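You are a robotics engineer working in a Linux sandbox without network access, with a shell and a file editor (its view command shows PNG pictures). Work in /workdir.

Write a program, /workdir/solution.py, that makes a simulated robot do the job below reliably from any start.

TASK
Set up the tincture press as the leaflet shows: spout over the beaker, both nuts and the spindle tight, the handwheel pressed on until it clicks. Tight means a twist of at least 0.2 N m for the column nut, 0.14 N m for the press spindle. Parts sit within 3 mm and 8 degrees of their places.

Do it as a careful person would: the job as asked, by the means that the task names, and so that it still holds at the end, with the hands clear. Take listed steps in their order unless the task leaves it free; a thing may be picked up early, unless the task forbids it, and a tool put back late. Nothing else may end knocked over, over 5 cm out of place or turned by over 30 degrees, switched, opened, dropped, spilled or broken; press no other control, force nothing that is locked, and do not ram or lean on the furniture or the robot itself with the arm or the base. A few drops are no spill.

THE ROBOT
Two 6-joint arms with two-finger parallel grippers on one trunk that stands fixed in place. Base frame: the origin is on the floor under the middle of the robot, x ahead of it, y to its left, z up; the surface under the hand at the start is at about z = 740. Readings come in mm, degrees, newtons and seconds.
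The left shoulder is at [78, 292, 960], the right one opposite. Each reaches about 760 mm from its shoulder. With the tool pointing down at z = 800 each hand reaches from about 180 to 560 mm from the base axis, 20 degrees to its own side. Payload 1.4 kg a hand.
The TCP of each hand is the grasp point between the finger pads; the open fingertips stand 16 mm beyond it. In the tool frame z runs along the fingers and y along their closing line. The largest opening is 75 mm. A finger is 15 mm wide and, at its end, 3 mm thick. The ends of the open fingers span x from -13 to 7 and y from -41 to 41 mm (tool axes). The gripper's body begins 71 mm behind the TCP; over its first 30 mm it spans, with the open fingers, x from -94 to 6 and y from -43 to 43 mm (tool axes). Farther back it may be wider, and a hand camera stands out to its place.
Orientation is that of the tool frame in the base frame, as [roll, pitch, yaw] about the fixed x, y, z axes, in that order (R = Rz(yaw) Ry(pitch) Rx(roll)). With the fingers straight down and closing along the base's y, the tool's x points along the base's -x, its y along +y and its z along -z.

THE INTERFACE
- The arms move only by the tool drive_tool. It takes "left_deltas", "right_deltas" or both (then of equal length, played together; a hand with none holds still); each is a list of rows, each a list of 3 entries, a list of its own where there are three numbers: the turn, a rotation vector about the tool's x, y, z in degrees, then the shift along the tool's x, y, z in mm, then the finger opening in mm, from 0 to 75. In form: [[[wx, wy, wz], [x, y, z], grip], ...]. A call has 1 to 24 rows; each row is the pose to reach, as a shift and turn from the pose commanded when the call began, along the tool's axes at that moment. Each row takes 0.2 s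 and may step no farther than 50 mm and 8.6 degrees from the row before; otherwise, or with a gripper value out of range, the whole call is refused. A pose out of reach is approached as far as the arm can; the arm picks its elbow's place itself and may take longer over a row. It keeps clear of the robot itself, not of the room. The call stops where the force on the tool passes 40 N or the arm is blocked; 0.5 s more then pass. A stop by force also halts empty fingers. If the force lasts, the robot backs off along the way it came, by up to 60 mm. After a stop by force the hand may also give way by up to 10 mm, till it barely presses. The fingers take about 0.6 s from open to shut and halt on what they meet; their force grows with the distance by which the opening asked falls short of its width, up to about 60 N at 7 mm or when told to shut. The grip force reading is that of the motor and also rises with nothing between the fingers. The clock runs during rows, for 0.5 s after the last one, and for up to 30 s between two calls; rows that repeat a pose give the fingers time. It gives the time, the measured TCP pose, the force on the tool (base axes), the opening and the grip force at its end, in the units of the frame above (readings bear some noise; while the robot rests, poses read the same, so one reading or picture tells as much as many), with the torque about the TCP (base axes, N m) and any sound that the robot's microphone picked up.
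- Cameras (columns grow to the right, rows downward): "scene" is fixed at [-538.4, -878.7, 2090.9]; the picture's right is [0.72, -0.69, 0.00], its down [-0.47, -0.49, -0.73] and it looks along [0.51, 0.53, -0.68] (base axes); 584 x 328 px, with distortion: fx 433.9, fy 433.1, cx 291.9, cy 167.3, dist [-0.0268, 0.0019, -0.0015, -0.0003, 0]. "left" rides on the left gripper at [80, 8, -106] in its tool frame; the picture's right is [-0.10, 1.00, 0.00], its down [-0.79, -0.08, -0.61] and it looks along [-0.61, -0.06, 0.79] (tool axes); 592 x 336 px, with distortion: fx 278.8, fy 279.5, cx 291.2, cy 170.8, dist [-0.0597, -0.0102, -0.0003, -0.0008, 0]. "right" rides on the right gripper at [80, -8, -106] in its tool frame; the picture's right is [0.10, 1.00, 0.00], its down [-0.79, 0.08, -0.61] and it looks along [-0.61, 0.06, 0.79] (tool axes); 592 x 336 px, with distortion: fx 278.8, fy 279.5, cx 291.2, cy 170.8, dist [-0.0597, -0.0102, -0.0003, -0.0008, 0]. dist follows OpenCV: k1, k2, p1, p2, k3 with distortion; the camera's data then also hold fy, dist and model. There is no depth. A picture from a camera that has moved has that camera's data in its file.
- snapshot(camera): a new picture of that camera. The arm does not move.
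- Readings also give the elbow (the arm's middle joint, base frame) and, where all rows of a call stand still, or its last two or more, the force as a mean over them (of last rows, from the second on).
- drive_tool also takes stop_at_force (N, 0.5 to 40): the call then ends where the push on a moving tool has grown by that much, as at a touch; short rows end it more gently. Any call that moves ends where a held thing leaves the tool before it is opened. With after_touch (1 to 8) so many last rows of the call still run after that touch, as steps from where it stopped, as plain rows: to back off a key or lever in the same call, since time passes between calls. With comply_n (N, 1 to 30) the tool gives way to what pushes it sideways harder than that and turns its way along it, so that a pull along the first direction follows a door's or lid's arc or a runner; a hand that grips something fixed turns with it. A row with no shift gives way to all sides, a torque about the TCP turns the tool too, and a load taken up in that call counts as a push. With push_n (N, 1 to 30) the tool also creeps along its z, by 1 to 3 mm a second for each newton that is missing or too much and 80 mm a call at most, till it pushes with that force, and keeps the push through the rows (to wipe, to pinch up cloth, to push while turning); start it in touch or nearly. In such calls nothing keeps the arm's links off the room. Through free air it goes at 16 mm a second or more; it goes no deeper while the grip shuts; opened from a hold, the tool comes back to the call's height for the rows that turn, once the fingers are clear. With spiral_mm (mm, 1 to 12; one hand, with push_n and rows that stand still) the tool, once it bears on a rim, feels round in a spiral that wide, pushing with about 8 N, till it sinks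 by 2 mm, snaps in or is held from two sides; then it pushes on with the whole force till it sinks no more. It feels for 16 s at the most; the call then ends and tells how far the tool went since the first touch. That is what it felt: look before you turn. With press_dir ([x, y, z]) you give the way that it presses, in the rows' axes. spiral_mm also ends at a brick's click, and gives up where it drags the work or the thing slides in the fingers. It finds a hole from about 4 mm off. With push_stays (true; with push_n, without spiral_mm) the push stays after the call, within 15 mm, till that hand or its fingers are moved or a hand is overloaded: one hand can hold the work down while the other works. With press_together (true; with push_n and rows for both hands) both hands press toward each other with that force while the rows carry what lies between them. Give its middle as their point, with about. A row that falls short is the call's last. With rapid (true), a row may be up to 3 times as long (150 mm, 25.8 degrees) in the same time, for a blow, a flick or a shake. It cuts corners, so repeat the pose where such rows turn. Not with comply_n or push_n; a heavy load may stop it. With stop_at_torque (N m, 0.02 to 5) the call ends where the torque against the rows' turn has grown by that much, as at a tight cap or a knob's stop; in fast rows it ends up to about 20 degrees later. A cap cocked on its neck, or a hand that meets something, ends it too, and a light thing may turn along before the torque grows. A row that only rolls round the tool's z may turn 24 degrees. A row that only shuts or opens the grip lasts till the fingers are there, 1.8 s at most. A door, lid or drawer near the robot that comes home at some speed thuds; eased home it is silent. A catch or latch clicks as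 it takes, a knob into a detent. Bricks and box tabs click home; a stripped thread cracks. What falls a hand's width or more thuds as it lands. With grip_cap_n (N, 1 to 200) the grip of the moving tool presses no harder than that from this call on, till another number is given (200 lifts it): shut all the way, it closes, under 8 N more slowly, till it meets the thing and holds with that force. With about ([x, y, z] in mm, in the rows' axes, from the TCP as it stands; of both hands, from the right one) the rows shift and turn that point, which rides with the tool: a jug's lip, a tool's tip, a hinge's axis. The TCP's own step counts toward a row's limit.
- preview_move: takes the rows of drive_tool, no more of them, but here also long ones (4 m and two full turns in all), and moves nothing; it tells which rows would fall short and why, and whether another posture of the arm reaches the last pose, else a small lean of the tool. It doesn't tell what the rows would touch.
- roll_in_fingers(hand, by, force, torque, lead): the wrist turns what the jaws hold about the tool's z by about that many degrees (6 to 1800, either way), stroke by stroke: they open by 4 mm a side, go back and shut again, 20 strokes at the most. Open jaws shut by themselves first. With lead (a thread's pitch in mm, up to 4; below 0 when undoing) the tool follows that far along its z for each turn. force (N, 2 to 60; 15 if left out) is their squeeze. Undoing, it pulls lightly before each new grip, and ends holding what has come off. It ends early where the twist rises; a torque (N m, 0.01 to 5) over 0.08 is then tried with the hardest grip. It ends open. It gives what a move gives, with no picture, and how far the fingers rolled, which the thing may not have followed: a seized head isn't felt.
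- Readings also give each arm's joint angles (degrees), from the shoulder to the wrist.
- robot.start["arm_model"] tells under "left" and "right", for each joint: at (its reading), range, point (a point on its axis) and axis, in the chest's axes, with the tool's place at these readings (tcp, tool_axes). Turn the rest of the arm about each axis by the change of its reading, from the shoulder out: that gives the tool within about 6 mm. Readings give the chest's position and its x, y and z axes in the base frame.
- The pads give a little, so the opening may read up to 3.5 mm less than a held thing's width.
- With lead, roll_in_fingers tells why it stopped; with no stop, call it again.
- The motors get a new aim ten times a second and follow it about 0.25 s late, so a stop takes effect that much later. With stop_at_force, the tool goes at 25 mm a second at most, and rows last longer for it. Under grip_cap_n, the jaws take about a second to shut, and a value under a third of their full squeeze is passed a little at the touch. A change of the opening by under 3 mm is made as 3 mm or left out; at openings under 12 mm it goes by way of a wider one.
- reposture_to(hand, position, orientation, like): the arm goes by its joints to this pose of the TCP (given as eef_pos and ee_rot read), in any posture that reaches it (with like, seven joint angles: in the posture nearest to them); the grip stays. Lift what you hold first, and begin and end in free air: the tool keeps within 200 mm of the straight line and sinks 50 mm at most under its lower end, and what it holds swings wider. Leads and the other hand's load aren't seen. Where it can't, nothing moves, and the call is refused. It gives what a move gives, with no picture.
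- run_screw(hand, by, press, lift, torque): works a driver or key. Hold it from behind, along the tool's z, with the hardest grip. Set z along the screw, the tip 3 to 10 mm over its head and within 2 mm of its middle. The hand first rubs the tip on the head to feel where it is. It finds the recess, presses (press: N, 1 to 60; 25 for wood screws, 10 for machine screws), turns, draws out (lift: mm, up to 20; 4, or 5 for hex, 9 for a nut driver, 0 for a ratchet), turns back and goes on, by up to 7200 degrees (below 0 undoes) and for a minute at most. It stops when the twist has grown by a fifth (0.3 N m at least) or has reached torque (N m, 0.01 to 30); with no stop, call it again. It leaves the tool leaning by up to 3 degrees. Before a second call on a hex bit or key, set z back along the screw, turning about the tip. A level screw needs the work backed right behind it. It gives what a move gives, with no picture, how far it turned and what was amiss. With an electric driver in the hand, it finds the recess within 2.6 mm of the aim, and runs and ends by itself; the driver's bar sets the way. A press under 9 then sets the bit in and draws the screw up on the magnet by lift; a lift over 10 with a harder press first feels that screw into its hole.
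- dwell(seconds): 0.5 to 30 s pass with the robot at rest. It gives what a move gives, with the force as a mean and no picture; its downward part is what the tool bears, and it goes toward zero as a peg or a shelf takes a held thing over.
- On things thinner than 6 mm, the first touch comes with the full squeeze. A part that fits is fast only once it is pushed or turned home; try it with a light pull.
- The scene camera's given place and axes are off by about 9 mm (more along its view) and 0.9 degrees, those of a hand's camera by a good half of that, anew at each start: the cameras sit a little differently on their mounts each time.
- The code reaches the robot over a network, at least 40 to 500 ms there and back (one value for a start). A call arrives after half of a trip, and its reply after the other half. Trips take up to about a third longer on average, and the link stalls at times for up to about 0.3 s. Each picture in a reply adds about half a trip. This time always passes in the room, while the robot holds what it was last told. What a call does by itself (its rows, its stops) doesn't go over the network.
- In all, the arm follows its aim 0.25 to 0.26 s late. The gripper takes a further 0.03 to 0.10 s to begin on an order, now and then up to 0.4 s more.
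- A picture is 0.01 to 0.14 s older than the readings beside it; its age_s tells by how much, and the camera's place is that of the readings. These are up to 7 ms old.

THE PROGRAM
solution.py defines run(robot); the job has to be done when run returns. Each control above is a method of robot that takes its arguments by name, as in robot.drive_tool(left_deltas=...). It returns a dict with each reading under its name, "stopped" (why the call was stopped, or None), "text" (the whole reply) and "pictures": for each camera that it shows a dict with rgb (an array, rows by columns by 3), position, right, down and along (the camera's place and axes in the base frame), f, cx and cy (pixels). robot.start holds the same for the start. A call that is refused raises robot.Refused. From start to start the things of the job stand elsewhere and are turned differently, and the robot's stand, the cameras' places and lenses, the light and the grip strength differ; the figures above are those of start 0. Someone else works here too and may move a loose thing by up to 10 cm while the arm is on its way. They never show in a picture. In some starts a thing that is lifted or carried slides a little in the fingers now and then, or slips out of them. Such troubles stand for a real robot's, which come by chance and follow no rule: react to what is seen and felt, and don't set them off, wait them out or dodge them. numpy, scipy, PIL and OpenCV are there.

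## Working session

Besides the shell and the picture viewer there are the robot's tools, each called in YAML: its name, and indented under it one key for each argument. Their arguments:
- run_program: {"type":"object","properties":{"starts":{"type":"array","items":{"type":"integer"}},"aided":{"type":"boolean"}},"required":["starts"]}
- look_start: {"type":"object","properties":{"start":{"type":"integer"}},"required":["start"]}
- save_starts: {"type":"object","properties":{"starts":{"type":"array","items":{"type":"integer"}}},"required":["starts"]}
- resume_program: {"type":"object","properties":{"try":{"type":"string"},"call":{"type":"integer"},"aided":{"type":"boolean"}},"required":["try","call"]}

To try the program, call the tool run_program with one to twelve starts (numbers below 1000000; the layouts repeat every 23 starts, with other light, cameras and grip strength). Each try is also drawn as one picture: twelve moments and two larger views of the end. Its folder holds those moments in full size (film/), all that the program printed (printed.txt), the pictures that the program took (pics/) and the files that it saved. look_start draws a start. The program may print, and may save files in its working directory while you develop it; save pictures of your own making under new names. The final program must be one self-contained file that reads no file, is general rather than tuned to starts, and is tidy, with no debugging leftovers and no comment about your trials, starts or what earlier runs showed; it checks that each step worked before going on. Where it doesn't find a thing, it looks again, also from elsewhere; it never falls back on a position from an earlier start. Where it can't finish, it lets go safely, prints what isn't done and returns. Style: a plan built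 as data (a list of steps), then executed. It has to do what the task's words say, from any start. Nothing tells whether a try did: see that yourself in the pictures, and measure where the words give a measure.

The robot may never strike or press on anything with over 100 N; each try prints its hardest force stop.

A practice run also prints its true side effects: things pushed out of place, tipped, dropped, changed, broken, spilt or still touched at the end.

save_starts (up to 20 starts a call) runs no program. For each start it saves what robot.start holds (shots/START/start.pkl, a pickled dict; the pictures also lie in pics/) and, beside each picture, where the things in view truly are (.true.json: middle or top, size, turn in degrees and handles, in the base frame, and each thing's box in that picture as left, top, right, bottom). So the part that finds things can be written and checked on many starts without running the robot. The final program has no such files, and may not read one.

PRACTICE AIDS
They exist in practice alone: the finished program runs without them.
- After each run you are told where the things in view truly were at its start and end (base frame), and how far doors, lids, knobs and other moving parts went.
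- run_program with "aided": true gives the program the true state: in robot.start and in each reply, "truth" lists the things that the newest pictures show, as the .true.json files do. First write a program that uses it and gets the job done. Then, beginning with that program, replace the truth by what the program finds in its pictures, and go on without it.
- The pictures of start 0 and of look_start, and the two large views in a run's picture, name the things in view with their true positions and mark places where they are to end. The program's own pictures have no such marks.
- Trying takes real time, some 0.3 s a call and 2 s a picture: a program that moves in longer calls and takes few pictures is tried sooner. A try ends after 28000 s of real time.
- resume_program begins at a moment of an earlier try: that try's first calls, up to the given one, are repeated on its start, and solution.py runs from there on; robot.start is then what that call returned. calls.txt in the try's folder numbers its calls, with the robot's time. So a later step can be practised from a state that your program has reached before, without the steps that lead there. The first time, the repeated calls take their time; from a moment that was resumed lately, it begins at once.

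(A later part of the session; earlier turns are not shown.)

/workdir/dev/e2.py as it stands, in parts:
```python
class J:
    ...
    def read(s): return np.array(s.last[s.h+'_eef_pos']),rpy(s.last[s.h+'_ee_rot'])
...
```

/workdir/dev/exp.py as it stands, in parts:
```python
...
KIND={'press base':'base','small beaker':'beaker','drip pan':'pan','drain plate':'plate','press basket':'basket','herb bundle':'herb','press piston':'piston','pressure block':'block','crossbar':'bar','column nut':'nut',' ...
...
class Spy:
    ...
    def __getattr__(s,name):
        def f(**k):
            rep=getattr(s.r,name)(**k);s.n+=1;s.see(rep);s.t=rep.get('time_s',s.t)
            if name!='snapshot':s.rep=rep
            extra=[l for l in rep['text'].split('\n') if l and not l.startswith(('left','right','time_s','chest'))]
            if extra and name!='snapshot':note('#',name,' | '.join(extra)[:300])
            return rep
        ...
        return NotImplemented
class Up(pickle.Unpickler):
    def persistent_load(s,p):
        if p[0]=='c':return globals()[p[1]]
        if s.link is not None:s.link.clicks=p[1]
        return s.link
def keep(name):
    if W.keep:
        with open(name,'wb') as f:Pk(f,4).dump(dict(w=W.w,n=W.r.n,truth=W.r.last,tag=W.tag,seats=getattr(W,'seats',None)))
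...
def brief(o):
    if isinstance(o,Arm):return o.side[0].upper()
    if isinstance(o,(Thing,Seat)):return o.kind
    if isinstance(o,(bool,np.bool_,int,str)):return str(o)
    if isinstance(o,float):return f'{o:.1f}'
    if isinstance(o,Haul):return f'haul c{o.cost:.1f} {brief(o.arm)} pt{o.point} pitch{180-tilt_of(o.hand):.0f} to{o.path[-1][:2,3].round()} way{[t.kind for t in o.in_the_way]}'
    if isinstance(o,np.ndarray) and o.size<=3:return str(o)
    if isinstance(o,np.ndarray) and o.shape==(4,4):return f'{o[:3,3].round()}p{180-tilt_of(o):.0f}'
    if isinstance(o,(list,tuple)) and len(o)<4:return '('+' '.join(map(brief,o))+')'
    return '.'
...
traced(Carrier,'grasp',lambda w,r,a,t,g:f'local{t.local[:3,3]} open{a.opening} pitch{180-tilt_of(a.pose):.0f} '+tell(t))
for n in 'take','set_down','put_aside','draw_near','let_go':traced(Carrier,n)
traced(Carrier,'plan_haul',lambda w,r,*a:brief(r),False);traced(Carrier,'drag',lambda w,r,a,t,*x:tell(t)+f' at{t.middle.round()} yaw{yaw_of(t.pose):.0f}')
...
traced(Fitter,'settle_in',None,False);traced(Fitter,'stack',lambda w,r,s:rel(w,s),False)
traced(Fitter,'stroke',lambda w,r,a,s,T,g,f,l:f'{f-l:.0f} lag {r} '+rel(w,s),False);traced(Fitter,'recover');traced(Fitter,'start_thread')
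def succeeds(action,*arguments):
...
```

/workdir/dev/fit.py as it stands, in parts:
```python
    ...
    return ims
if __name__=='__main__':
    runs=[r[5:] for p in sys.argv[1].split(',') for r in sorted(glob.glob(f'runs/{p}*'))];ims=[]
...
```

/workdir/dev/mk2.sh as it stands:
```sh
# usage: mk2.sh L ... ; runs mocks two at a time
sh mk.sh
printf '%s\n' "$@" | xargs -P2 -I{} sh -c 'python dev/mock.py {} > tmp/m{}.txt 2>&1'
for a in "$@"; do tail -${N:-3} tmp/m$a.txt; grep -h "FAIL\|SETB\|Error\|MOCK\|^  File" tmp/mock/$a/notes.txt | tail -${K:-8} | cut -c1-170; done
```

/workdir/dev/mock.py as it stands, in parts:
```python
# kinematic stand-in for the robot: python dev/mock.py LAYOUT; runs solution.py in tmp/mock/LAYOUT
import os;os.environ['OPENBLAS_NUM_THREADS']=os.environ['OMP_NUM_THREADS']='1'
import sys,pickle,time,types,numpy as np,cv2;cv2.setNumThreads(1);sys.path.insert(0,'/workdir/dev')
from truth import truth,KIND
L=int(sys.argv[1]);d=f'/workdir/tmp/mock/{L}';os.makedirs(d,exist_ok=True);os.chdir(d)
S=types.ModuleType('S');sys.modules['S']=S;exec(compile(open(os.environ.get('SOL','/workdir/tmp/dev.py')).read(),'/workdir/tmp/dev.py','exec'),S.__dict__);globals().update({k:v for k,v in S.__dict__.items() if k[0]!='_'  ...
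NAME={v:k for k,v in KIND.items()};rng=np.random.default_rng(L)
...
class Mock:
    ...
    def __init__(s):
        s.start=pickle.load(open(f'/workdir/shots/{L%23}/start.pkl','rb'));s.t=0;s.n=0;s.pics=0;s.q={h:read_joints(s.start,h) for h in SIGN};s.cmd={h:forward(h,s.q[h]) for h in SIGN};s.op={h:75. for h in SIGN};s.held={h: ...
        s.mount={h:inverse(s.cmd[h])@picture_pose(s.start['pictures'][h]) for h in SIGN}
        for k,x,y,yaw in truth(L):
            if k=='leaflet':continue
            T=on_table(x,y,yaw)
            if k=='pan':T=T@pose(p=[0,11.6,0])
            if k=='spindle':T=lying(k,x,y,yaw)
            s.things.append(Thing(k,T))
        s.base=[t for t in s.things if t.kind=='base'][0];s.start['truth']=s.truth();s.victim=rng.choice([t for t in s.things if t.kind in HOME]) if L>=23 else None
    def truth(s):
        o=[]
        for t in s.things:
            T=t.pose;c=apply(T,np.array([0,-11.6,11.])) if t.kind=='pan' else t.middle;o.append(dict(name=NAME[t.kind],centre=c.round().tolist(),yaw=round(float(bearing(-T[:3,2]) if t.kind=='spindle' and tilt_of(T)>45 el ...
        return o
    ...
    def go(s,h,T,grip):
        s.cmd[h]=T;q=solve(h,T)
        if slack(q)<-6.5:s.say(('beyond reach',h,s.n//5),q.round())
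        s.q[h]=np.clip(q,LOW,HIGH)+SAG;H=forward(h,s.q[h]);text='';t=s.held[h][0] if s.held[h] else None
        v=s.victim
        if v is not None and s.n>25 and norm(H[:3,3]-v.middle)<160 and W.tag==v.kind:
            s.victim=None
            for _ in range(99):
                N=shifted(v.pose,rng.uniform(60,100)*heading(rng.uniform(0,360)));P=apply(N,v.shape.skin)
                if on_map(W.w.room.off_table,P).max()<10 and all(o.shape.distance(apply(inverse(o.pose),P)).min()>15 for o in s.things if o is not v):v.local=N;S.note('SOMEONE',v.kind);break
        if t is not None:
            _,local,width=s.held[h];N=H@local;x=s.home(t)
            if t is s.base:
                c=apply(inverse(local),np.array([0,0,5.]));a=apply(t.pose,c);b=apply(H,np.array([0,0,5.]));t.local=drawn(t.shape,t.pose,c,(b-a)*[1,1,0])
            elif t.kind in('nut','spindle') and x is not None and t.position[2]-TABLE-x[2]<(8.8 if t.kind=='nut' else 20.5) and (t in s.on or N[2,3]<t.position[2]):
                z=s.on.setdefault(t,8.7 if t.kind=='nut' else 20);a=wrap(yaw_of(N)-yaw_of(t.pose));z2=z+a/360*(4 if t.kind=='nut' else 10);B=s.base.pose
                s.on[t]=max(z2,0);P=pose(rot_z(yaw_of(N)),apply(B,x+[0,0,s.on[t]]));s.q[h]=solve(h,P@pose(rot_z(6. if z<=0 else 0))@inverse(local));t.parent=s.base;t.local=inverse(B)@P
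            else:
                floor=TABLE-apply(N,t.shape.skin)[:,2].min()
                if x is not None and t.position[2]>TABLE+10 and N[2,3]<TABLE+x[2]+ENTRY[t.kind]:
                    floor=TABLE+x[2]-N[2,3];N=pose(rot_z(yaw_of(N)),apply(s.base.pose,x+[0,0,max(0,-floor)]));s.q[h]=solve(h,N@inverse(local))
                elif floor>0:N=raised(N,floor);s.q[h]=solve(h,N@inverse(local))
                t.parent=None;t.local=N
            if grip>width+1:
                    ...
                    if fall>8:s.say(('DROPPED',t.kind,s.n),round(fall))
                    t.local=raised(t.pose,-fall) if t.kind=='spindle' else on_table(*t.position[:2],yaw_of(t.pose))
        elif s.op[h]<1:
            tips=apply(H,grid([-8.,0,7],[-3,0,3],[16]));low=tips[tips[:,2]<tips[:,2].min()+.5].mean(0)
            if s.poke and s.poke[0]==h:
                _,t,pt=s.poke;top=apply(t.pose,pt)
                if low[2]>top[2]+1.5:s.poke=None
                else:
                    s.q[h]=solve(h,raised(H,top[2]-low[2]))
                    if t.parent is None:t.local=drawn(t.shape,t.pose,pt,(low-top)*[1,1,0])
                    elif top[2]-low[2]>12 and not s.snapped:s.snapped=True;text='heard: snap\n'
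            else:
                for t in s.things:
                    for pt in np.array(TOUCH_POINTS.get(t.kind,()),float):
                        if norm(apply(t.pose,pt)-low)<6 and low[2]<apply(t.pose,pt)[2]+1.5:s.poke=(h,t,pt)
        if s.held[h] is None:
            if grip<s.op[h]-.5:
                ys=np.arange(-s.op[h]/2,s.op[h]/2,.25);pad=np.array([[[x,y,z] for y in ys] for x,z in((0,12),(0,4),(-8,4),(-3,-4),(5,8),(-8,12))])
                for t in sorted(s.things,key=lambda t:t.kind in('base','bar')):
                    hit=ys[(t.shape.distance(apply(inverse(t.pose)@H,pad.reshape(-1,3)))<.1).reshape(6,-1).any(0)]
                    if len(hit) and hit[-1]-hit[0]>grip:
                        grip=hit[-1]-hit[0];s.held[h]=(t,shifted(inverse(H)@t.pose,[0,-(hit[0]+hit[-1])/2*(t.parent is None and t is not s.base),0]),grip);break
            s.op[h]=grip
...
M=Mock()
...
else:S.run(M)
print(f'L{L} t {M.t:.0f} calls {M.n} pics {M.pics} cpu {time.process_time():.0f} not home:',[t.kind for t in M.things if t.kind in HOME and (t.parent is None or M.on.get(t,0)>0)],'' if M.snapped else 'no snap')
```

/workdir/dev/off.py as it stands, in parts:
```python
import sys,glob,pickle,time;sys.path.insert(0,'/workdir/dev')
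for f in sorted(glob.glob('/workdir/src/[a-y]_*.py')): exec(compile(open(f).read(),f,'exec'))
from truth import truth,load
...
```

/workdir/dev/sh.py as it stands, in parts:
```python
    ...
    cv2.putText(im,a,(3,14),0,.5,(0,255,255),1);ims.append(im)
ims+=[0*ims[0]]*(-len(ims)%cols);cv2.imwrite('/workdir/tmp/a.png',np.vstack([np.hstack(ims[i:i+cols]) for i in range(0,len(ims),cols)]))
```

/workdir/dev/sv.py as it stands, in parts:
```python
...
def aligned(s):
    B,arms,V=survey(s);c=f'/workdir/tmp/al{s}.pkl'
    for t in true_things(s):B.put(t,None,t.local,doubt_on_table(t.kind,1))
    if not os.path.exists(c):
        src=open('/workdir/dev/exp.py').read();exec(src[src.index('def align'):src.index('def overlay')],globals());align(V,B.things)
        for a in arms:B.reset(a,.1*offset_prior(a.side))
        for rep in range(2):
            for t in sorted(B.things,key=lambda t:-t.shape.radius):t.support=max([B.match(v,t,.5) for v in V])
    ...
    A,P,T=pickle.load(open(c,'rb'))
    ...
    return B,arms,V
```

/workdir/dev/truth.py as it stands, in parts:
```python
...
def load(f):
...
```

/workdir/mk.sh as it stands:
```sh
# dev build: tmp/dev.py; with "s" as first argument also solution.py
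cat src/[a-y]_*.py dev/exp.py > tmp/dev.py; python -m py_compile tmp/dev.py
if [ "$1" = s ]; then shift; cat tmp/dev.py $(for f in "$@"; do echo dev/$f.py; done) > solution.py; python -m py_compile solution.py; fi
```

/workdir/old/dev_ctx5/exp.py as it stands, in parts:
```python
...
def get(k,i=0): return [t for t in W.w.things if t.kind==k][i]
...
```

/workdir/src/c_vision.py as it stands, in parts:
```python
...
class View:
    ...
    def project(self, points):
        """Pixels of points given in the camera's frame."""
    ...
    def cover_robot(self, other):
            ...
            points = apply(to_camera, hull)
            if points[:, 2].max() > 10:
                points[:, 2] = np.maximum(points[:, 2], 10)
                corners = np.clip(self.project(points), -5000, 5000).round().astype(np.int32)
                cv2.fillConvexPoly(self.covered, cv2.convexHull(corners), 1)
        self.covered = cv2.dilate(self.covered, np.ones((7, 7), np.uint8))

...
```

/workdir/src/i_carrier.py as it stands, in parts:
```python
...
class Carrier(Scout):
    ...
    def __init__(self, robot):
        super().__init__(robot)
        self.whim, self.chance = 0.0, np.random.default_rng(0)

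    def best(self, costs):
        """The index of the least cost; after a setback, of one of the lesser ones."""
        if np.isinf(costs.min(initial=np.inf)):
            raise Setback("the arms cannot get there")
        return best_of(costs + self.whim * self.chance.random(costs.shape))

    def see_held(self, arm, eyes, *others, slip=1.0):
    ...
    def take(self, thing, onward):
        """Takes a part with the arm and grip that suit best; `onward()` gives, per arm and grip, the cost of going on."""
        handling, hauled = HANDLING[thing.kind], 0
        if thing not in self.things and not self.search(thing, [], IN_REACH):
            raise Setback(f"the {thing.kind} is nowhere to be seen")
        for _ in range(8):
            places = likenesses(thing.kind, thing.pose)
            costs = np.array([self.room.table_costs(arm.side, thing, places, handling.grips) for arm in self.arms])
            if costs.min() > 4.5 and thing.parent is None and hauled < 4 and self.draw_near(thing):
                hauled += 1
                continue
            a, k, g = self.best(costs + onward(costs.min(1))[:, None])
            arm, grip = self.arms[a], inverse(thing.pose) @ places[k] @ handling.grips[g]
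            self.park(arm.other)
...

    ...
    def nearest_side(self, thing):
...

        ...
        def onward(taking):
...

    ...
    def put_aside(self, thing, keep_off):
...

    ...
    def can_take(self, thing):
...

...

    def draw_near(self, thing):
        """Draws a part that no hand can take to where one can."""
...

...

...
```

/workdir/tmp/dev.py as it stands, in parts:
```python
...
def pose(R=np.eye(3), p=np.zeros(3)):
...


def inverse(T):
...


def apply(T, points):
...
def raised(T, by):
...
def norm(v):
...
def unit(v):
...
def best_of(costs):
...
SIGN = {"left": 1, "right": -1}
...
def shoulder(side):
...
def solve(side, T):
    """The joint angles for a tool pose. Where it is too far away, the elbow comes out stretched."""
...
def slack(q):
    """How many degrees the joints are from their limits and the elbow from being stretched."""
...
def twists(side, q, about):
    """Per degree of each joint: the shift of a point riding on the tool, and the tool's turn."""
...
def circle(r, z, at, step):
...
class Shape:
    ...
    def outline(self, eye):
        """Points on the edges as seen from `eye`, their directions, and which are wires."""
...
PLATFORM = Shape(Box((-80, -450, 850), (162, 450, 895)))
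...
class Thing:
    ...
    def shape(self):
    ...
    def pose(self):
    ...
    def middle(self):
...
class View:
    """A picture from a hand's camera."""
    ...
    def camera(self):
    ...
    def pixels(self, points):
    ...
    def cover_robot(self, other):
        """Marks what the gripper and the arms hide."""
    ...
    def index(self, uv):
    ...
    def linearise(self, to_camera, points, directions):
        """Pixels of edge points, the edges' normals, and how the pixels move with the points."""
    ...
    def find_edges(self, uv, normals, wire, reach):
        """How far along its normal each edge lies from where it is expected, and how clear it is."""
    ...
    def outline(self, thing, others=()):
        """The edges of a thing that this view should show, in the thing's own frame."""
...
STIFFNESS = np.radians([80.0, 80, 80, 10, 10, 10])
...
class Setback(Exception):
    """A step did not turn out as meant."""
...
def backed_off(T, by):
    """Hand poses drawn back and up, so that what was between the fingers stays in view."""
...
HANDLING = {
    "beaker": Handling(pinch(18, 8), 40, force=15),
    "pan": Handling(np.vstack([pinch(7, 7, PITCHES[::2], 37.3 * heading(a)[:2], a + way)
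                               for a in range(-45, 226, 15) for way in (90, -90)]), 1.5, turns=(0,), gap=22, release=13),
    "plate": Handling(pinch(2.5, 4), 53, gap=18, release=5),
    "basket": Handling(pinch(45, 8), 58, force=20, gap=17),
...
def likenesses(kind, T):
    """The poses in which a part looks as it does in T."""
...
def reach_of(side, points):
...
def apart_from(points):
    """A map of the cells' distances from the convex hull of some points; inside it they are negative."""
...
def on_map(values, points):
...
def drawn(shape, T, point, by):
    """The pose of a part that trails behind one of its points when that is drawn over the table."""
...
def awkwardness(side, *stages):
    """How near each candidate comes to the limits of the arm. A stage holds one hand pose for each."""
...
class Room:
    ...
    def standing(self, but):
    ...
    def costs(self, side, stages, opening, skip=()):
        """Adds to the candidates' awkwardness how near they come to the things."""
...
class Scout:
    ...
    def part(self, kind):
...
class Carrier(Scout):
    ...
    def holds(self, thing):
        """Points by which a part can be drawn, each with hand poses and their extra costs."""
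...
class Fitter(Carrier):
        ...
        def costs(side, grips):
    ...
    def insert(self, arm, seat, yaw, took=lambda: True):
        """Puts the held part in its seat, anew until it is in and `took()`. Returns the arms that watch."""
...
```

```bash
cd /workdir && python - <<'EOF'
import re
p='dev/mock.py';s=open(p).read()
s=s.replace("(4 if t.kind=='nut' else 10)","(1.25 if t.kind=='nut' else 5)")
s=s.replace("if norm(apply(t.pose,pt)-low)<6 and low[2]<apply(t.pose,pt)[2]+1.5:s.poke=(h,t,pt)","if norm((apply(t.pose,pt)-low)[:2])<9 and -19<low[2]-apply(t.pose,pt)[2]<.5:s.poke=(h,t,pt);s.q[h]=solve(h,raised(H,apply(t.pose,pt)[2]-low[2]))")
s=s.replace("for t in s.things:\n                    for pt","for t in sorted(s.things,key=lambda t:t.middle[2]):\n                    for pt")
s=s.replace("(t.parent is None or M.on.get(t,0)>0)","(t.parent is None or M.on.get(t,0)>0.01)")
open(p,'w').write(s)
p='dev/exp.py';s=open(p).read()
s=s.replace("lag {r} '","lag {r:.1f} '").replace("    if isinstance(o,(bool,np.bool_,int,str))","    if o is None:return '-'\n    if isinstance(o,(bool,np.bool_,int,str))")
open(p,'w').write(s)
EOF
time N=2 K=6 sh dev/mk2.sh 0 1 2 3 4 5 6 7
```

```text
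The press is set up.
L0 t 1492 calls 700 pics 223 cpu 58 not home: ['nut', 'nut', 'spindle'] 
The press is set up.
L1 t 1396 calls 670 pics 227 cpu 58 not home: ['nut', 'nut', 'spindle'] 
Not done: press the handwheel on until it clicks
L2 t 1755 calls 835 pics 274 cpu 90 not home: ['nut', 'nut', 'spindle', 'wheel'] no snap
 680 1452 SETBACK the arms cannot get there ['press_on', 'stack', 'fetch', 'take', 'best']
 718 1526 SETBACK the arms cannot get there ['press_on', 'stack', 'fetch', 'take', 'best']
 756 1600 SETBACK the arms cannot get there ['press_on', 'stack', 'fetch', 'take', 'best']
 794 1673 SETBACK the arms cannot get there ['press_on', 'stack', 'fetch', 'take', 'best']
 832 1748 SETBACK the arms cannot get there ['press_on', 'stack', 'fetch', 'take', 'best']
 834 1751 FAILED 14 wheel
Not done: lay the crossbar on the columns; tighten the first column nut; tighten the second column nut; screw the spindle in tight; press the handwheel on until it clicks
L3 t 736 calls 400 pics 146 cpu 85 not home: ['bar', 'nut', 'nut', 'spindle', 'wheel'] no snap
 245  428 SETBACK the arms cannot get there ['stack', 'fetch', 'take', 'best']
 283  504 SETBACK the arms cannot get there ['stack', 'fetch', 'take', 'best']
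 321  579 SETBACK the arms cannot get there ['stack', 'fetch', 'take', 'best']
 359  653 SETBACK the arms cannot get there ['stack', 'fetch', 'take', 'best']
 397  729 SETBACK the arms cannot get there ['stack', 'fetch', 'take', 'best']
 399  732 FAILED 10 bar
Not done: lay the crossbar on the columns; tighten the first column nut; tighten the second column nut; screw the spindle in tight; press the handwheel on until it clicks
L4 t 756 calls 409 pics 148 cpu 67 not home: ['bar', 'nut', 'nut', 'spindle', 'wheel'] no snap
 254  463 SETBACK the arms cannot get there ['stack', 'fetch', 'take', 'best']
 292  534 SETBACK the arms cannot get there ['stack', 'fetch', 'take', 'best']
 330  606 SETBACK the arms cannot get there ['stack', 'fetch', 'take', 'best']
 368  677 SETBACK the arms cannot get there ['stack', 'fetch', 'take', 'best']
 406  749 SETBACK the arms cannot get there ['stack', 'fetch', 'take', 'best']
 408  752 FAILED 10 bar
Not done: lay the crossbar on the columns; tighten the first column nut; tighten the second column nut; screw the spindle in tight; press the handwheel on until it clicks
L5 t 752 calls 409 pics 150 cpu 80 not home: ['bar', 'nut', 'nut', 'spindle', 'wheel'] no snap
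 254  448 SETBACK the arms cannot get there ['stack', 'fetch', 'take', 'best']
 292  522 SETBACK the arms cannot get there ['stack', 'fetch', 'take', 'best']
 330  596 SETBACK the arms cannot get there ['stack', 'fetch', 'take', 'best']
 368  670 SETBACK the arms cannot get there ['stack', 'fetch', 'take', 'best']
 406  745 SETBACK the arms cannot get there ['stack', 'fetch', 'take', 'best']
 408  748 FAILED 10 bar
The press is set up.
L6 t 1430 calls 689 pics 230 cpu 74 not home: ['nut', 'nut', 'spindle'] 
 209  371 SETBACK the block could not be taken ['stack', 'fetch', 'take']
Not done: lay the drain plate on the pan's pin; stand the basket round the plate; put the herb bundle in the basket; put the piston in the basket; set the pressure block on the piston; lay the crossbar on the columns; tighten the first column nut; tighten the second column nut; screw the spindle in tight; press the handwheel on until it clicks
L7 t 177 calls 92 pics 35 cpu 38 not home: ['plate', 'basket', 'herb', 'piston', 'block', 'bar', 'nut', 'nut', 'spindle', 'wheel'] no snap
  81  157 SETBACK the arms cannot get there ['stack', 'fetch', 'take', 'best']
  83  161 SETBACK the arms cannot get there ['stack', 'fetch', 'take', 'best']
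  85  164 SETBACK the arms cannot get there ['stack', 'fetch', 'take', 'best']
  87  168 SETBACK the arms cannot get there ['stack', 'fetch', 'take', 'best']
  89  171 SETBACK the arms cannot get there ['stack', 'fetch', 'take', 'best']
  91  175 FAILED 4 plate
real	4m47.325s
user	9m7.456s
sys	0m3.515s
```

```bash
cd /workdir && for l in 3 2 6 7; do echo == $l; grep -v " see \|search\|confirm" tmp/mock/$l/notes.txt | cut -c1-170 | grep -B14 -m1 SETBACK; done; grep -v " see " tmp/mock/0/notes.txt | grep -A3 -B6 "DONE 13"| cut -c1-150
```

```text
== 3
 213  366     MOCK touch rest bar -6.2
 218  373    > drag bar s0.80 e[0 0 0] z11 t0/0 at[ 689. -333.  751.] yaw56
 218  373   draw_near bar
 218  373    > plan_haul haul c5.2 R pt[-72.    0.   17.8] pitch30 to[ 603. -270.] way[]
 220  378    drag R bar [-72.    0.   17.8] [ 643. -393.  774.]p30 [ 533.  -255.   757.8]
 227  391    > drag bar s0.80 e[0 0 0] z11 t0/0 at[ 689. -333.  751.] yaw56
 227  391   draw_near bar
 227  391    > plan_haul haul c5.2 R pt[-72.    0.   17.8] pitch30 to[ 603. -270.] way[]
 229  396    drag R bar [-72.    0.   17.8] [ 643. -393.  774.]p30 [ 533.  -255.1  757.8]
 236  410    > drag bar s0.80 e[0 0 0] z11 t0/0 at[ 689. -333.  751.] yaw56
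 236  410   draw_near bar
 236  410    > plan_haul haul c5.2 R pt[-72.    0.   17.8] pitch30 to[ 603. -270.] way[]
 238  415    drag R bar [-72.    0.   17.8] [ 643. -393.  774.]p30 [ 533.  -255.3  757.8]
 245  428    > drag bar s0.80 e[0 0 0] z11 t0/0 at[ 689. -334.  751.] yaw56
 245  428 SETBACK the arms cannot get there ['stack', 'fetch', 'take', 'best']
== 2
 646 1385    drag R wheel [ 0.  0. 18.] [ 742. -249.  772.]p50 [ 589.5 -218.3  758. ]
 653 1399    > drag wheel s0.80 e[0 0 0] z9 t0/0 at[ 752. -247.  749.] yaw39
 653 1399   draw_near wheel
 653 1399    > plan_haul haul c5.7 R pt[ 0.  0. 18.] pitch50 to[ 590. -219.] way[]
 655 1403    drag R wheel [ 0.  0. 18.] [ 742. -249.  772.]p50 [ 589.5 -218.5  758. ]
 662 1417    > drag wheel s0.80 e[0 0 0] z9 t0/0 at[ 752. -247.  749.] yaw39
 662 1417   draw_near wheel
 662 1417    > plan_haul haul c5.7 R pt[ 0.  0. 18.] pitch50 to[ 590. -219.] way[]
 664 1421    drag R wheel [ 0.  0. 18.] [ 742. -249.  772.]p50 [ 589.6 -218.7  758. ]
 671 1435    > drag wheel s0.80 e[0 0 0] z9 t0/0 at[ 752. -247.  749.] yaw39
 671 1435   draw_near wheel
 671 1435    > plan_haul haul c5.7 R pt[ 0.  0. 18.] pitch50 to[ 590. -219.] way[]
 673 1438    drag R wheel [ 0.  0. 18.] [ 742. -249.  772.]p50 [ 589.6 -218.8  758. ]
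 680 1452    > drag wheel s0.80 e[0 0 0] z9 t0/0 at[ 752. -248.  749.] yaw39
 680 1452 SETBACK the arms cannot get there ['press_on', 'stack', 'fetch', 'take', 'best']
== 6
 173  319  > insert reach425 pitch50
 174  321  let_go R base [ 478. -225.  864.]p180 .
 177  324 > stack rel[-0.  0.  0.] tilt0.0 yaw158 piston s0.80 e[0 0 0] z138 t0/0
 177  324 DONE 7 piston
 177  324 STEP 8 set the pressure block on the piston
 177  324  take block .
 179  329     examine [ 230. -182.  752.] 270.0
 183  335     examine [ 230. -182.  752.] 270.0
 187  340     examine [ 230. -182.  752.] 270.0
 191  346     examine [ 230. -182.  752.] 270.0
 195  352     examine [ 230. -182.  752.] 270.0
 199  357     examine [ 230. -182.  752.] 270.0
 203  363     examine [ 230. -182.  752.] 270.0
 207  369     examine [ 230. -182.  752.] 270.0
 209  371 SETBACK the block could not be taken ['stack', 'fetch', 'take']
== 7
  57  116  take pan .
  59  120   grasp R pan [ 5. 37. 24.]p20
  67  132   > grasp local[  3.7 -37.1  24.7] open2.0 pitch20 pan s0.80 e[0 0 0] z67 t1/1
  67  132  insert R pan 0
  75  148   > touch_down rel[0. 0. 0.] tilt0.0 yaw0 pan s0.80 e[0 0 0] z73 t0/0
  77  152   > ease_down True rel[-0.  0.  0.] tilt0.0 yaw-0 pan s0.80 e[0 0 0] z73 t0/0 lag[-0.   0.8  0.6  1.1 -0.2  0. ]
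  77  152  > insert reach383 pitch20
  78  153  let_go R base [ 416. -441.  802.]p180 .
  81  157 > stack rel[0. 0. 0.] tilt0.0 yaw-0 pan s0.80 e[0 0 0] z73 t0/0
  81  157 DONE 3 pan
  81  157 STEP 4 lay the drain plate on the pan's pin
  81  157  take plate .
  81  157   draw_near plate
  81  157    > plan_haul -
  81  157 SETBACK the arms cannot get there ['stack', 'fetch', 'take', 'best']
 632 1350 > stroke 128 lag -0.5 rel[0.  0.  7.6] tilt0.0 yaw-83 spindle s0.00 e[0 0 2] z212 t0/0
 637 1362 > stroke 128 lag -0.5 rel[0.  0.  5.8] tilt0.0 yaw-83 spindle s0.00 e[0 0 2] z210 t0/0
 642 1374 > stroke 128 lag -0.4 rel[0. 0. 4.] tilt0.0 yaw-83 spindle s0.80 e[0 0 2] z208 t0/0
 647 1386 > stroke 128 lag -0.4 rel[0.  0.  2.2] tilt0.0 yaw-83 spindle s0.80 e[0 0 1] z207 t0/0
 652 1398 > stroke 128 lag 5.5 rel[0.  0.  0.4] tilt0.0 yaw-83 spindle s0.80 e[0 0 1] z206 t0/0
 657 1410 > stroke 128 lag 5.6 rel[0.  0.  0.1] tilt0.0 yaw-83 spindle s0.80 e[0 0 0] z206 t0/0
 660 1417 DONE 13 spindle
 660 1417 STEP 14 press the handwheel on until it clicks
 660 1417  take wheel .
 662 1422    search wheel (.) .
```

```bash
cd /workdir && python - <<'EOF'
p='dev/mock.py';s=open(p).read()
s=s.replace("if norm((apply(t.pose,pt)-low)[:2])<9 and -19<low[2]-apply(t.pose,pt)[2]<.5:s.poke=(h,t,pt);s.q[h]=solve(h,raised(H,apply(t.pose,pt)[2]-low[2]))",
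"if norm(apply(t.pose,pt)-s.low)<5 and low[2]-apply(t.pose,pt)[2]<-1:s.poke=(h,t,pt);s.q[h]=q0;low=s.low\n            s.low=low")
s=s.replace("s.cmd[h]=T;q=solve(h,T)","s.cmd[h]=T;q=solve(h,T);q0=s.q[h]").replace("s.snapped=False","s.snapped=False;s.low=np.zeros(3)").replace(">0.01)",">0.2)")
s=s.replace("""                    s.q[h]=solve(h,raised(H,top[2]-low[2]))
                    if t.parent is None:t.local=drawn(t.shape,t.pose,pt,(low-top)*[1,1,0])
""","""                    F=np.linalg.solve(np.degrees(twists(h,q0,top)[:3])/1000/STIFFNESS@twists(h,q0,top)[:3].T*57.3/57.3,low-top) if 0 else None
                    J=twists(h,q0,top)[:3];C=J@(np.degrees(J).T/1000/STIFFNESS[:,None]);d=low-top;F=np.linalg.solve(C,d);lat=norm(F[:2]);mu=.5*HANDLING[t.kind].weight+.3*max(-F[2],0)
                    if t.parent is None and lat>mu:
                        F[:2]*=mu/lat;F[2]=(d[2]-C[2,:2]@F[:2])/C[2,2];t.local=drawn(t.shape,t.pose,pt,(d-C@F)*[1,1,0])
                    s.q[h]=s.q[h]-np.degrees(J).T@F/1000/STIFFNESS
                    if t.parent is None:pass
""").replace("elif top[2]-low[2]>12 and","elif F[2]<-17 and")
s=s.replace("                    F=np.linalg.solve(np.degrees(twists(h,q0,top)[:3])/1000/STIFFNESS@twists(h,q0,top)[:3].T*57.3/57.3,low-top) if 0 else None\n","")
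open(p,'w').write(s)
EOF
cat > dev/ld.py <<'EOF'
# load saved states of a run: from ld import *; w=state('018_start0',123)
import os;os.environ['OPENBLAS_NUM_THREADS']='1'
import sys,glob,pickle,time;sys.path.insert(0,'/workdir/dev')
_cwd=os.getcwd();os.chdir('/workdir/tmp')
exec(compile(''.join(open(f).read() for f in sorted(glob.glob('/workdir/src/[a-y]_*.py'))),'/workdir/tmp/dev.py','exec'))
_src=open('/workdir/dev/exp.py').read();exec(_src[_src.index('class Up('):_src.index('def keep(')]);os.chdir(_cwd)
from truth import load,KIND
from PIL import Image
np.set_printoptions(precision=2,suppress=True,linewidth=220)
def folder(run):return run if '/' in run else f'/workdir/runs/{run}'
def picfile(run,n):
    snaps=[int(l.split()[0]) for l in open(f'{folder(run)}/calls.txt') if 'snapshot' in l]
    pics=sorted([f for f in glob.glob(f'{folder(run)}/pics/*.png') if 'scene' not in f and not f.split('/')[-1].startswith('000')],key=lambda f:int(f.split('/')[-1].split('_')[0]))
    return pics[snaps.index(n)-len(snaps)]
def state(run,n):
    u=Up(open(f'{folder(run)}/'+(f's{n:04d}.pkl' if isinstance(n,int) else n+'.pkl'),'rb'));u.link=None;d=u.load();w=d['w'];w.truth=d['truth'];w.seats={}
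    for s in d['seats'] or ():w.seats[s.kind+('2' if s.kind in w.seats else '')]=s
    if 'mock' not in run:
        for i,o in enumerate(w.views):
            v=w.views[i]=View(load(picfile(run,o.n)),o.stance);v.cover_robot(v.arm.other.stance)
    return w
def overlay(v,things,S=2,gam=.7,cov=False):
    im=cv2.resize((255*(v.rgb/255.)**gam).astype(np.uint8),None,fx=S,fy=S,interpolation=cv2.INTER_CUBIC)
    if cov:
        for c in cv2.findContours(v.covered,cv2.RETR_LIST,cv2.CHAIN_APPROX_SIMPLE)[0]:cv2.polylines(im,[c*S],True,(255,255,0))
    for t in things:
        P,D,w=v.outline(t,things)
        if not len(P):continue
        T=t.pose;uv,n,m=v.linearise(inverse(v.camera()),apply(T,P),D@T[:3,:3].T);d,c=v.find_edges(uv,n,w,2)
        for p,ok in zip(uv,(c>.2)&(np.abs(d)<1.2)):cv2.circle(im,tuple(((p+.5)*S-.5).round().astype(int).tolist()),1,(0,255,0) if ok else (255,0,0),-1)
    return im[::-1,::-1]
def crop(v,things,at,half=(100,70),S=3):
    u=(v.size-1-v.pixels(at)).round().astype(int);u=np.clip(u,half,v.size-half)
    return overlay(v,things,S)[S*(u[1]-half[1]):S*(u[1]+half[1]),S*(u[0]-half[0]):S*(u[0]+half[0])]
def tile(ims,cols,out='/workdir/tmp/a.png'):
    ims=list(ims)+[0*ims[0]]*(-len(ims)%cols);Image.fromarray(np.vstack([np.hstack(ims[i:i+cols]) for i in range(0,len(ims),cols)])).save(out)
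def plan_view(w,extra=(),S=.6):
    im=np.full((int(800*S),int(1500*S),3),255,np.uint8);f=lambda P:np.c_[(750-P[:,1])*S,(850-P[:,0])*S].round().astype(np.int32)
    for t in w.things:cv2.polylines(im,[cv2.convexHull(f(t.skin))],True,(0,0,0));cv2.putText(im,t.kind,tuple(f(t.middle[None])[0].tolist()),0,.4,(200,0,0))
    for P in extra:cv2.polylines(im,[cv2.convexHull(f(P))],True,(0,160,0))
    for h in SIGN:
        for r in (3,490,615,700):cv2.circle(im,tuple(f(shoulder(h)[None])[0].tolist()),int(r*S),(190,190,255))
    cv2.polylines(im,[cv2.convexHull(f(PLATFORM.skin))],True,(99,99,99));return im
if __name__=='__main__':
    run=sys.argv[1];ims=[]
    for a in sys.argv[2:]:
        n,_,k=a.partition(':');w=state(run,int(n))
        ims+=[crop(v,w.things,(w.seats[k].thing if k in w.seats and w.seats[k].thing else w.part(k)).middle) if k else overlay(v,w.things,1 if len(sys.argv)>4 else 2) for v in w.views]
    tile(ims,2 if ims[0].shape[1]<700 and len(ims)>1 else 1)
EOF
KEEP=1 N=1 K=3 sh dev/mk2.sh 6 7 3 2
```

```text
L6 t 1439 calls 691 pics 230 cpu 76 not home: [] 
 209  373 SETBACK the block could not be taken ['stack', 'fetch', 'take']
L7 t 177 calls 92 pics 35 cpu 38 not home: ['plate', 'basket', 'herb', 'piston', 'block', 'bar', 'nut', 'nut', 'spindle', 'wheel'] no snap
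  87  168 SETBACK the arms cannot get there ['stack', 'fetch', 'take', 'best']
  89  171 SETBACK the arms cannot get there ['stack', 'fetch', 'take', 'best']
  91  175 FAILED 4 plate
L3 t 1414 calls 671 pics 224 cpu 48 not home: [] 
  24   34  MOCK load hits pan place_base
L2 t 1477 calls 699 pics 236 cpu 49 not home: [] 
```

```bash
cd /workdir && cat > tmp/t1.py <<'EOF'
import sys;sys.path.insert(0,'dev')
from ld import *
w=state('tmp/mock/7','step04');t=w.part('plate');print(t.middle,[reach_of(h,t.middle) for h in SIGN])
a=plan_view(w)
for point,hands,extra in w.holds(t):
    for arm in w.arms:
        c=w.room.costs(arm.side,[hands,backed_off(hands,20),backed_off(hands,50)],0);print(arm.side,c.min(),awkwardness(arm.side,hands).min(),slack(solve(arm.side,hands)).max(),slack(solve(arm.side,backed_off(hands,50))).max())
w=state('tmp/mock/6',179);print([ (x.side,x.pose.round(2)) for x in w.arms],w.part('block').middle)
tile([a,plan_view(w)],1)
EOF
python tmp/t1.py; sed -n '/STEP 1 /,/STEP 2/p' tmp/mock/3/notes.txt | cut -c1-170
```

```text
[ 764.   -200.    745.15] [np.float64(863.4905905683049), np.float64(711.0668041752476)]
left inf inf -6.143528932925256 -6.143528932925256
right inf 0.0680117048988107 23.17960808198615 30.634669930244016
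[('left', array([[  -0.92,   -0.35,    0.15,  242.21],
       [  -0.35,    0.94,    0.06,  366.85],
       [  -0.16,   -0.  ,   -0.99, 1029.37],
       [   0.  ,    0.  ,    0.  ,    1.  ]])), ('right', array([[  -0.46,   -0.87,   -0.18,  236.8 ],
       [  -0.82,    0.49,   -0.31, -169.72],
       [   0.35,    0.01,   -0.94,  831.89],
       [   0.  ,    0.  ,    0.  ,    1.  ]]))] [ 230. -182.  752.]
  17   16 STEP 1 draw the base near
  17   16 > plan_haul haul c4.1 R pt[-72.  22. 110.] pitch60 to[456.  57.] way[]
  20   24 see r base s0.80 e[0 0 0] z102 t0/0
  20   24 drag R base [-72.  22. 110.] [468.  10. 829.]p60 [380.9  66.5 850. ]
  24   34  see r base s0.80 e[0 0 0] z102 t0/0
  24   34  MOCK load hits pan place_base
  26   36  see r base s0.80 e[0 0 0] z102 t0/0
  30   41  see r base s0.80 e[0 0 0] z102 t0/0
  30   41 > drag base s0.80 e[0 0 0] z102 t0/0 at[424.  70. 842.] yaw6
  30   41 > plan_haul -
  30   41 DONE 1 place_base
  30   41 STEP 2 stand the beaker in the brass ring
```

View /workdir/tmp/a.png

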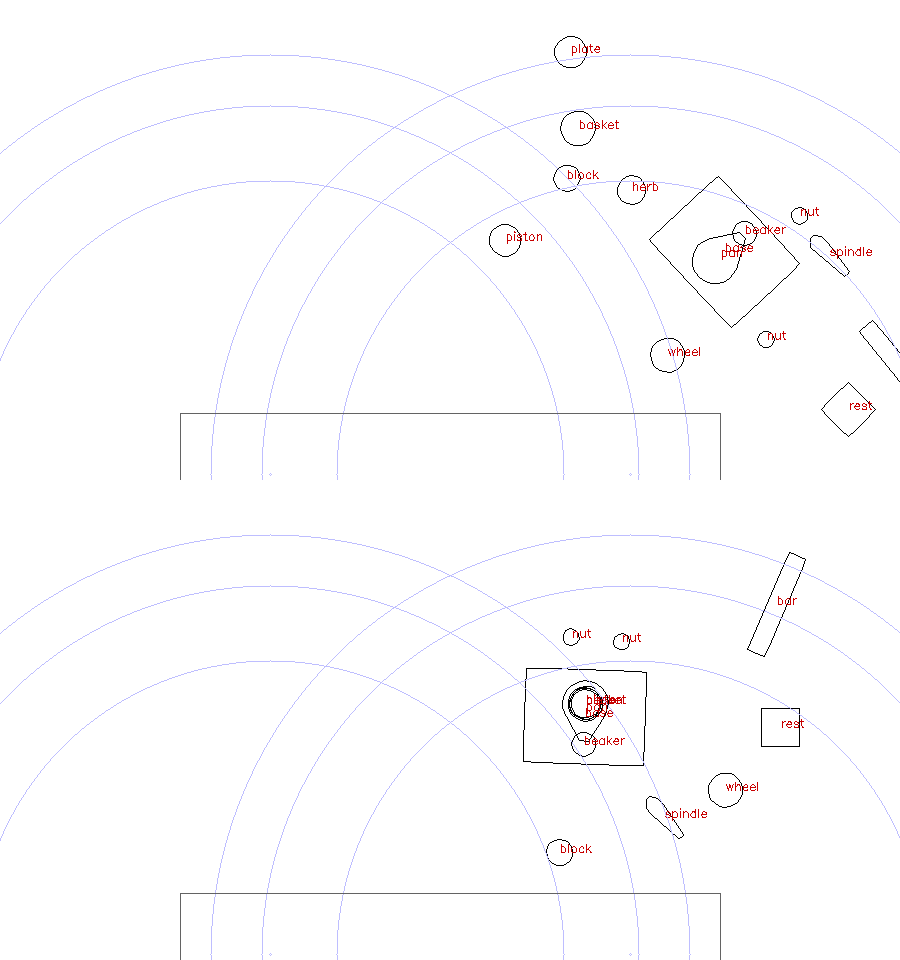

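```bash
cd /workdir && cat > tmp/ed.py <<'EOF'
import sys
def sub(path,old,new,count=1):
    s=open('/workdir/'+path).read()
    if s.count(old)<1:print('MISSING in',path,':',old[:70]);return
    if s.count(old)>1 and count==1:print('AMBIGUOUS in',path,':',old[:70]);return
    open('/workdir/'+path,'w').write(s.replace(old,new))
EOF
python - <<'EOF'
import sys;sys.path.insert(0,'/workdir/tmp')
from ed import sub
sub('src/c_vision.py','''            if points[:, 2].max() > 10:
                points[:, 2] = np.maximum(points[:, 2], 10)
                corners = np.clip(self.project(points), -5000, 5000).round().astype(np.int32)
''','''            ahead, behind = points[points[:, 2] > 10, None], points[points[:, 2] <= 10]
            if len(ahead):
                cuts = behind + (ahead - behind) * (10 - behind[:, 2:]) / (ahead - behind)[..., 2:]
                corners = self.project(np.vstack([*ahead, *cuts])).round().astype(np.int32)
''')
sub('src/i_carrier.py','''    def best(self, costs):
        """The index of the least cost; after a setback, of one of the lesser ones."""
        if np.isinf(costs.min(initial=np.inf)):
            raise Setback("the arms cannot get there")
        return best_of(costs + self.whim * self.chance.random(costs.shape))
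''','''    def best(self, costs, whim=0.0):
        """The index of the least cost; after a setback, of one of the lesser ones."""
        if np.isinf(costs.min(initial=np.inf)):
            raise Setback("the arms cannot get there")
        return best_of(costs + (self.whim + whim) * self.chance.random(costs.shape))
''')
sub('src/i_carrier.py','''        handling, hauled = HANDLING[thing.kind], 0
''','''        handling, moves = HANDLING[thing.kind], 0
''')
sub('src/i_carrier.py','''        for _ in range(8):
            places = likenesses(thing.kind, thing.pose)''','''        for attempt in range(10):
            places = likenesses(thing.kind, thing.pose)''')
sub('src/i_carrier.py','''            if costs.min() > 4.5 and thing.parent is None and hauled < 4 and self.draw_near(thing):
                hauled += 1
                continue
            a, k, g = self.best(costs + onward(costs.min(1))[:, None])
''','''            if costs.min() > 4.5 and thing.parent is None and moves < 6 and self.free_up(thing):
                moves += 1
                continue
            a, k, g = self.best(costs + onward(costs.min(1))[:, None], max(attempt - moves - 1, 0))
''')
sub('src/i_carrier.py','''    def draw_near(self, thing):''','''    def free_up(self, thing):
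        """Draws a part nearer, or else takes away what stands before it. Tells whether there was a way to."""
        if not self.can_take(thing) and self.draw_near(thing):
            return True
        towards = unit((shoulder(self.nearest_side(thing)) - thing.middle) * [1, 1, 0])
        lane = apart_from(np.vstack([thing.skin, thing.skin + 150 * towards * (not self.can_take(thing))])) - 45
        near = [other for other in self.room.standing(thing)
                if on_map(lane, other.skin).min() < 0 and other not in self.waiting and self.can_take(other)]
        if not near:
            return self.draw_near(thing)
        self.waiting.add(thing)
        try:
            self.put_aside(min(near, key=lambda other: on_map(lane, other.skin).min() - other.shape.height), lane)
        finally:
            self.waiting.remove(thing)
        return True

    def draw_near(self, thing):''')
sub('src/i_carrier.py','''        self.whim, self.chance = 0.0, np.random.default_rng(0)
''','''        self.whim, self.chance, self.waiting = 0.0, np.random.default_rng(0), set()
''')
sub('dev/exp.py',"'draw_near',","'draw_near','free_up',")
EOF
time N=1 K=4 sh dev/mk2.sh 6 7 4 5 8 9 10 11 12 13 14 15
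```

```text
L6 t 1388 calls 657 pics 214 cpu 68 not home: [] 
L7 t 174 calls 92 pics 35 cpu 34 not home: ['plate', 'basket', 'herb', 'piston', 'block', 'bar', 'nut', 'nut', 'spindle', 'wheel'] no snap
  85  161 SETBACK the arms cannot get there ['stack', 'fetch', 'take', 'best']
  87  165 SETBACK the arms cannot get there ['stack', 'fetch', 'take', 'best']
  89  168 SETBACK the arms cannot get there ['stack', 'fetch', 'take', 'best']
  91  172 FAILED 4 plate
L4 t 1555 calls 746 pics 241 cpu 58 not home: [] 
L5 t 432 calls 249 pics 97 cpu 31 not home: ['bar', 'nut', 'nut', 'spindle', 'wheel'] no snap
 242  419 SETBACK the arms cannot get there ['stack', 'fetch', 'take', 'best']
 244  422 SETBACK the arms cannot get there ['stack', 'fetch', 'take', 'best']
 246  425 SETBACK the arms cannot get there ['stack', 'fetch', 'take', 'best']
 248  427 FAILED 10 bar
L8 t 1501 calls 692 pics 221 cpu 49 not home: [] 
  26   37  MOCK load hits pan place_base
L9 t 1416 calls 683 pics 221 cpu 48 not home: [] 
L10 t 1454 calls 700 pics 229 cpu 57 not home: [] 
 222  385  MOCK load hits nut place_base
L11 t 1561 calls 742 pics 239 cpu 74 not home: [] 
  48   79  MOCK platform place_base -2
L12 t 1592 calls 754 pics 242 cpu 54 not home: [] 
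L13 t 1481 calls 700 pics 223 cpu 53 not home: [] 
L14 t 411 calls 237 pics 91 cpu 28 not home: ['bar', 'nut', 'nut', 'spindle', 'wheel'] no snap
 230  398 SETBACK the arms cannot get there ['stack', 'fetch', 'take', 'best']
 232  401 SETBACK the arms cannot get there ['stack', 'fetch', 'take', 'best']
 234  404 SETBACK the arms cannot get there ['stack', 'fetch', 'take', 'best']
 236  407 FAILED 10 bar
L15 t 1506 calls 737 pics 256 cpu 51 not home: [] 
  46   71  MOCK load hits herb place_base
real	5m27.093s
user	10m1.350s
sys	0m4.216s
```

```bash
cd /workdir && (KEEP=1 N=1 K=0 sh dev/mk2.sh 5 14 >/dev/null); for l in 5 14 7; do grep -v " see \|search\|confirm" tmp/mock/$l/notes.txt | cut -c1-170 | grep -B7 -m1 SETBACK; done; cat > tmp/t1.py <<'EOF'
import sys;sys.path.insert(0,'dev')
from ld import *
ims=[]
for L in 5,14:
    w=state(f'tmp/mock/{L}','step10');t=w.part('bar');print(t.middle,[reach_of(h,t.middle) for h in SIGN]);ims.append(plan_view(w))
    for point,hands,extra in w.holds(t):
        for arm in w.arms:
            c=w.room.costs(arm.side,[hands,backed_off(hands,20),backed_off(hands,50)],0);print(point,arm.side,c.min(),awkwardness(arm.side,hands).min())
tile(ims,1)
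EOF
python tmp/t1.py
```

```text
 220  380     drag R bar [72.   0.  17.8] [ 626. -149.  774.]p30 [ 628.8 -132.   757.8]
 227  392     > drag bar s0.80 e[0 0 0] z11 t0/0 at[ 696. -103.  751.] yaw-160
 227  392   free_up bar
 227  392    draw_near bar
 227  392     > plan_haul haul c6.2 R pt[72.   0.  17.8] pitch30 to[630. -79.] way[]
 229  397     drag R bar [72.   0.  17.8] [ 623. -129.  774.]p30 [559.  -69.1 757.8]
 238  413     > drag bar s0.80 e[0 0 0] z11 t0/0 at[622. -73. 751.] yaw170
 238  413 SETBACK the arms cannot get there ['stack', 'fetch', 'take', 'best']
 218  380 drag L base [-72.  22. 110.] [364.  93. 829.]p60 [348.   65.7 850. ]
 220  386  MOCK load hits bar place_base
 226  394 > drag base s0.80 e[0 0 0] z102 t0/0 at[313. -24. 842.] yaw-81
 226  394 > plan_haul -
 226  394 DONE 9 place_base
 226  394 STEP 10 lay the crossbar on the columns
 226  394  take bar .
 226  394 SETBACK the arms cannot get there ['stack', 'fetch', 'take', 'best']
  81  154 > stack rel[0. 0. 0.] tilt0.0 yaw-0 pan s0.80 e[0 0 0] z73 t0/0
  81  154 DONE 3 pan
  81  154 STEP 4 lay the drain plate on the pan's pin
  81  154  take plate .
  81  154   free_up plate
  81  154    draw_near plate
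  81  154     > plan_haul -
  81  154 SETBACK the arms cannot get there ['stack', 'fetch', 'take', 'best']
[ 695. -113.  751.] [np.float64(757.4919141482634), np.float64(661.9622345723357)]
[ 0.  0. 22.] left inf inf
[ 0.  0. 22.] right 1.7684181033924258 0.016230836454644695
[-72.    0.   17.8] left inf inf
[-72.    0.   17.8] right 1.9466805728570418 0.21284127756196125
[72.   0.  17.8] left 2.5689329023469285 0.1373311606475453
[72.   0.  17.8] right 1.7679947587556857 0.0012408015796654395
[ 452. -144.  751.] [np.float64(592.2837157984338), np.float64(421.90046219457975)]
[ 0.  0. 22.] left 1.9112177847970135 0.004675379611583128
[ 0.  0. 22.] right 1.7286061675897966 0.00032547647654856103
[-72.    0.   17.8] left 4.448558318737726 0.0005182767255560574
[-72.    0.   17.8] right 2.1057211467502994 0.0004395400509700298
[72.   0.  17.8] left 1.9184999956346538 0.010348803512970893
[72.   0.  17.8] right 1.7295275061501165 0.0008607243524147345
```

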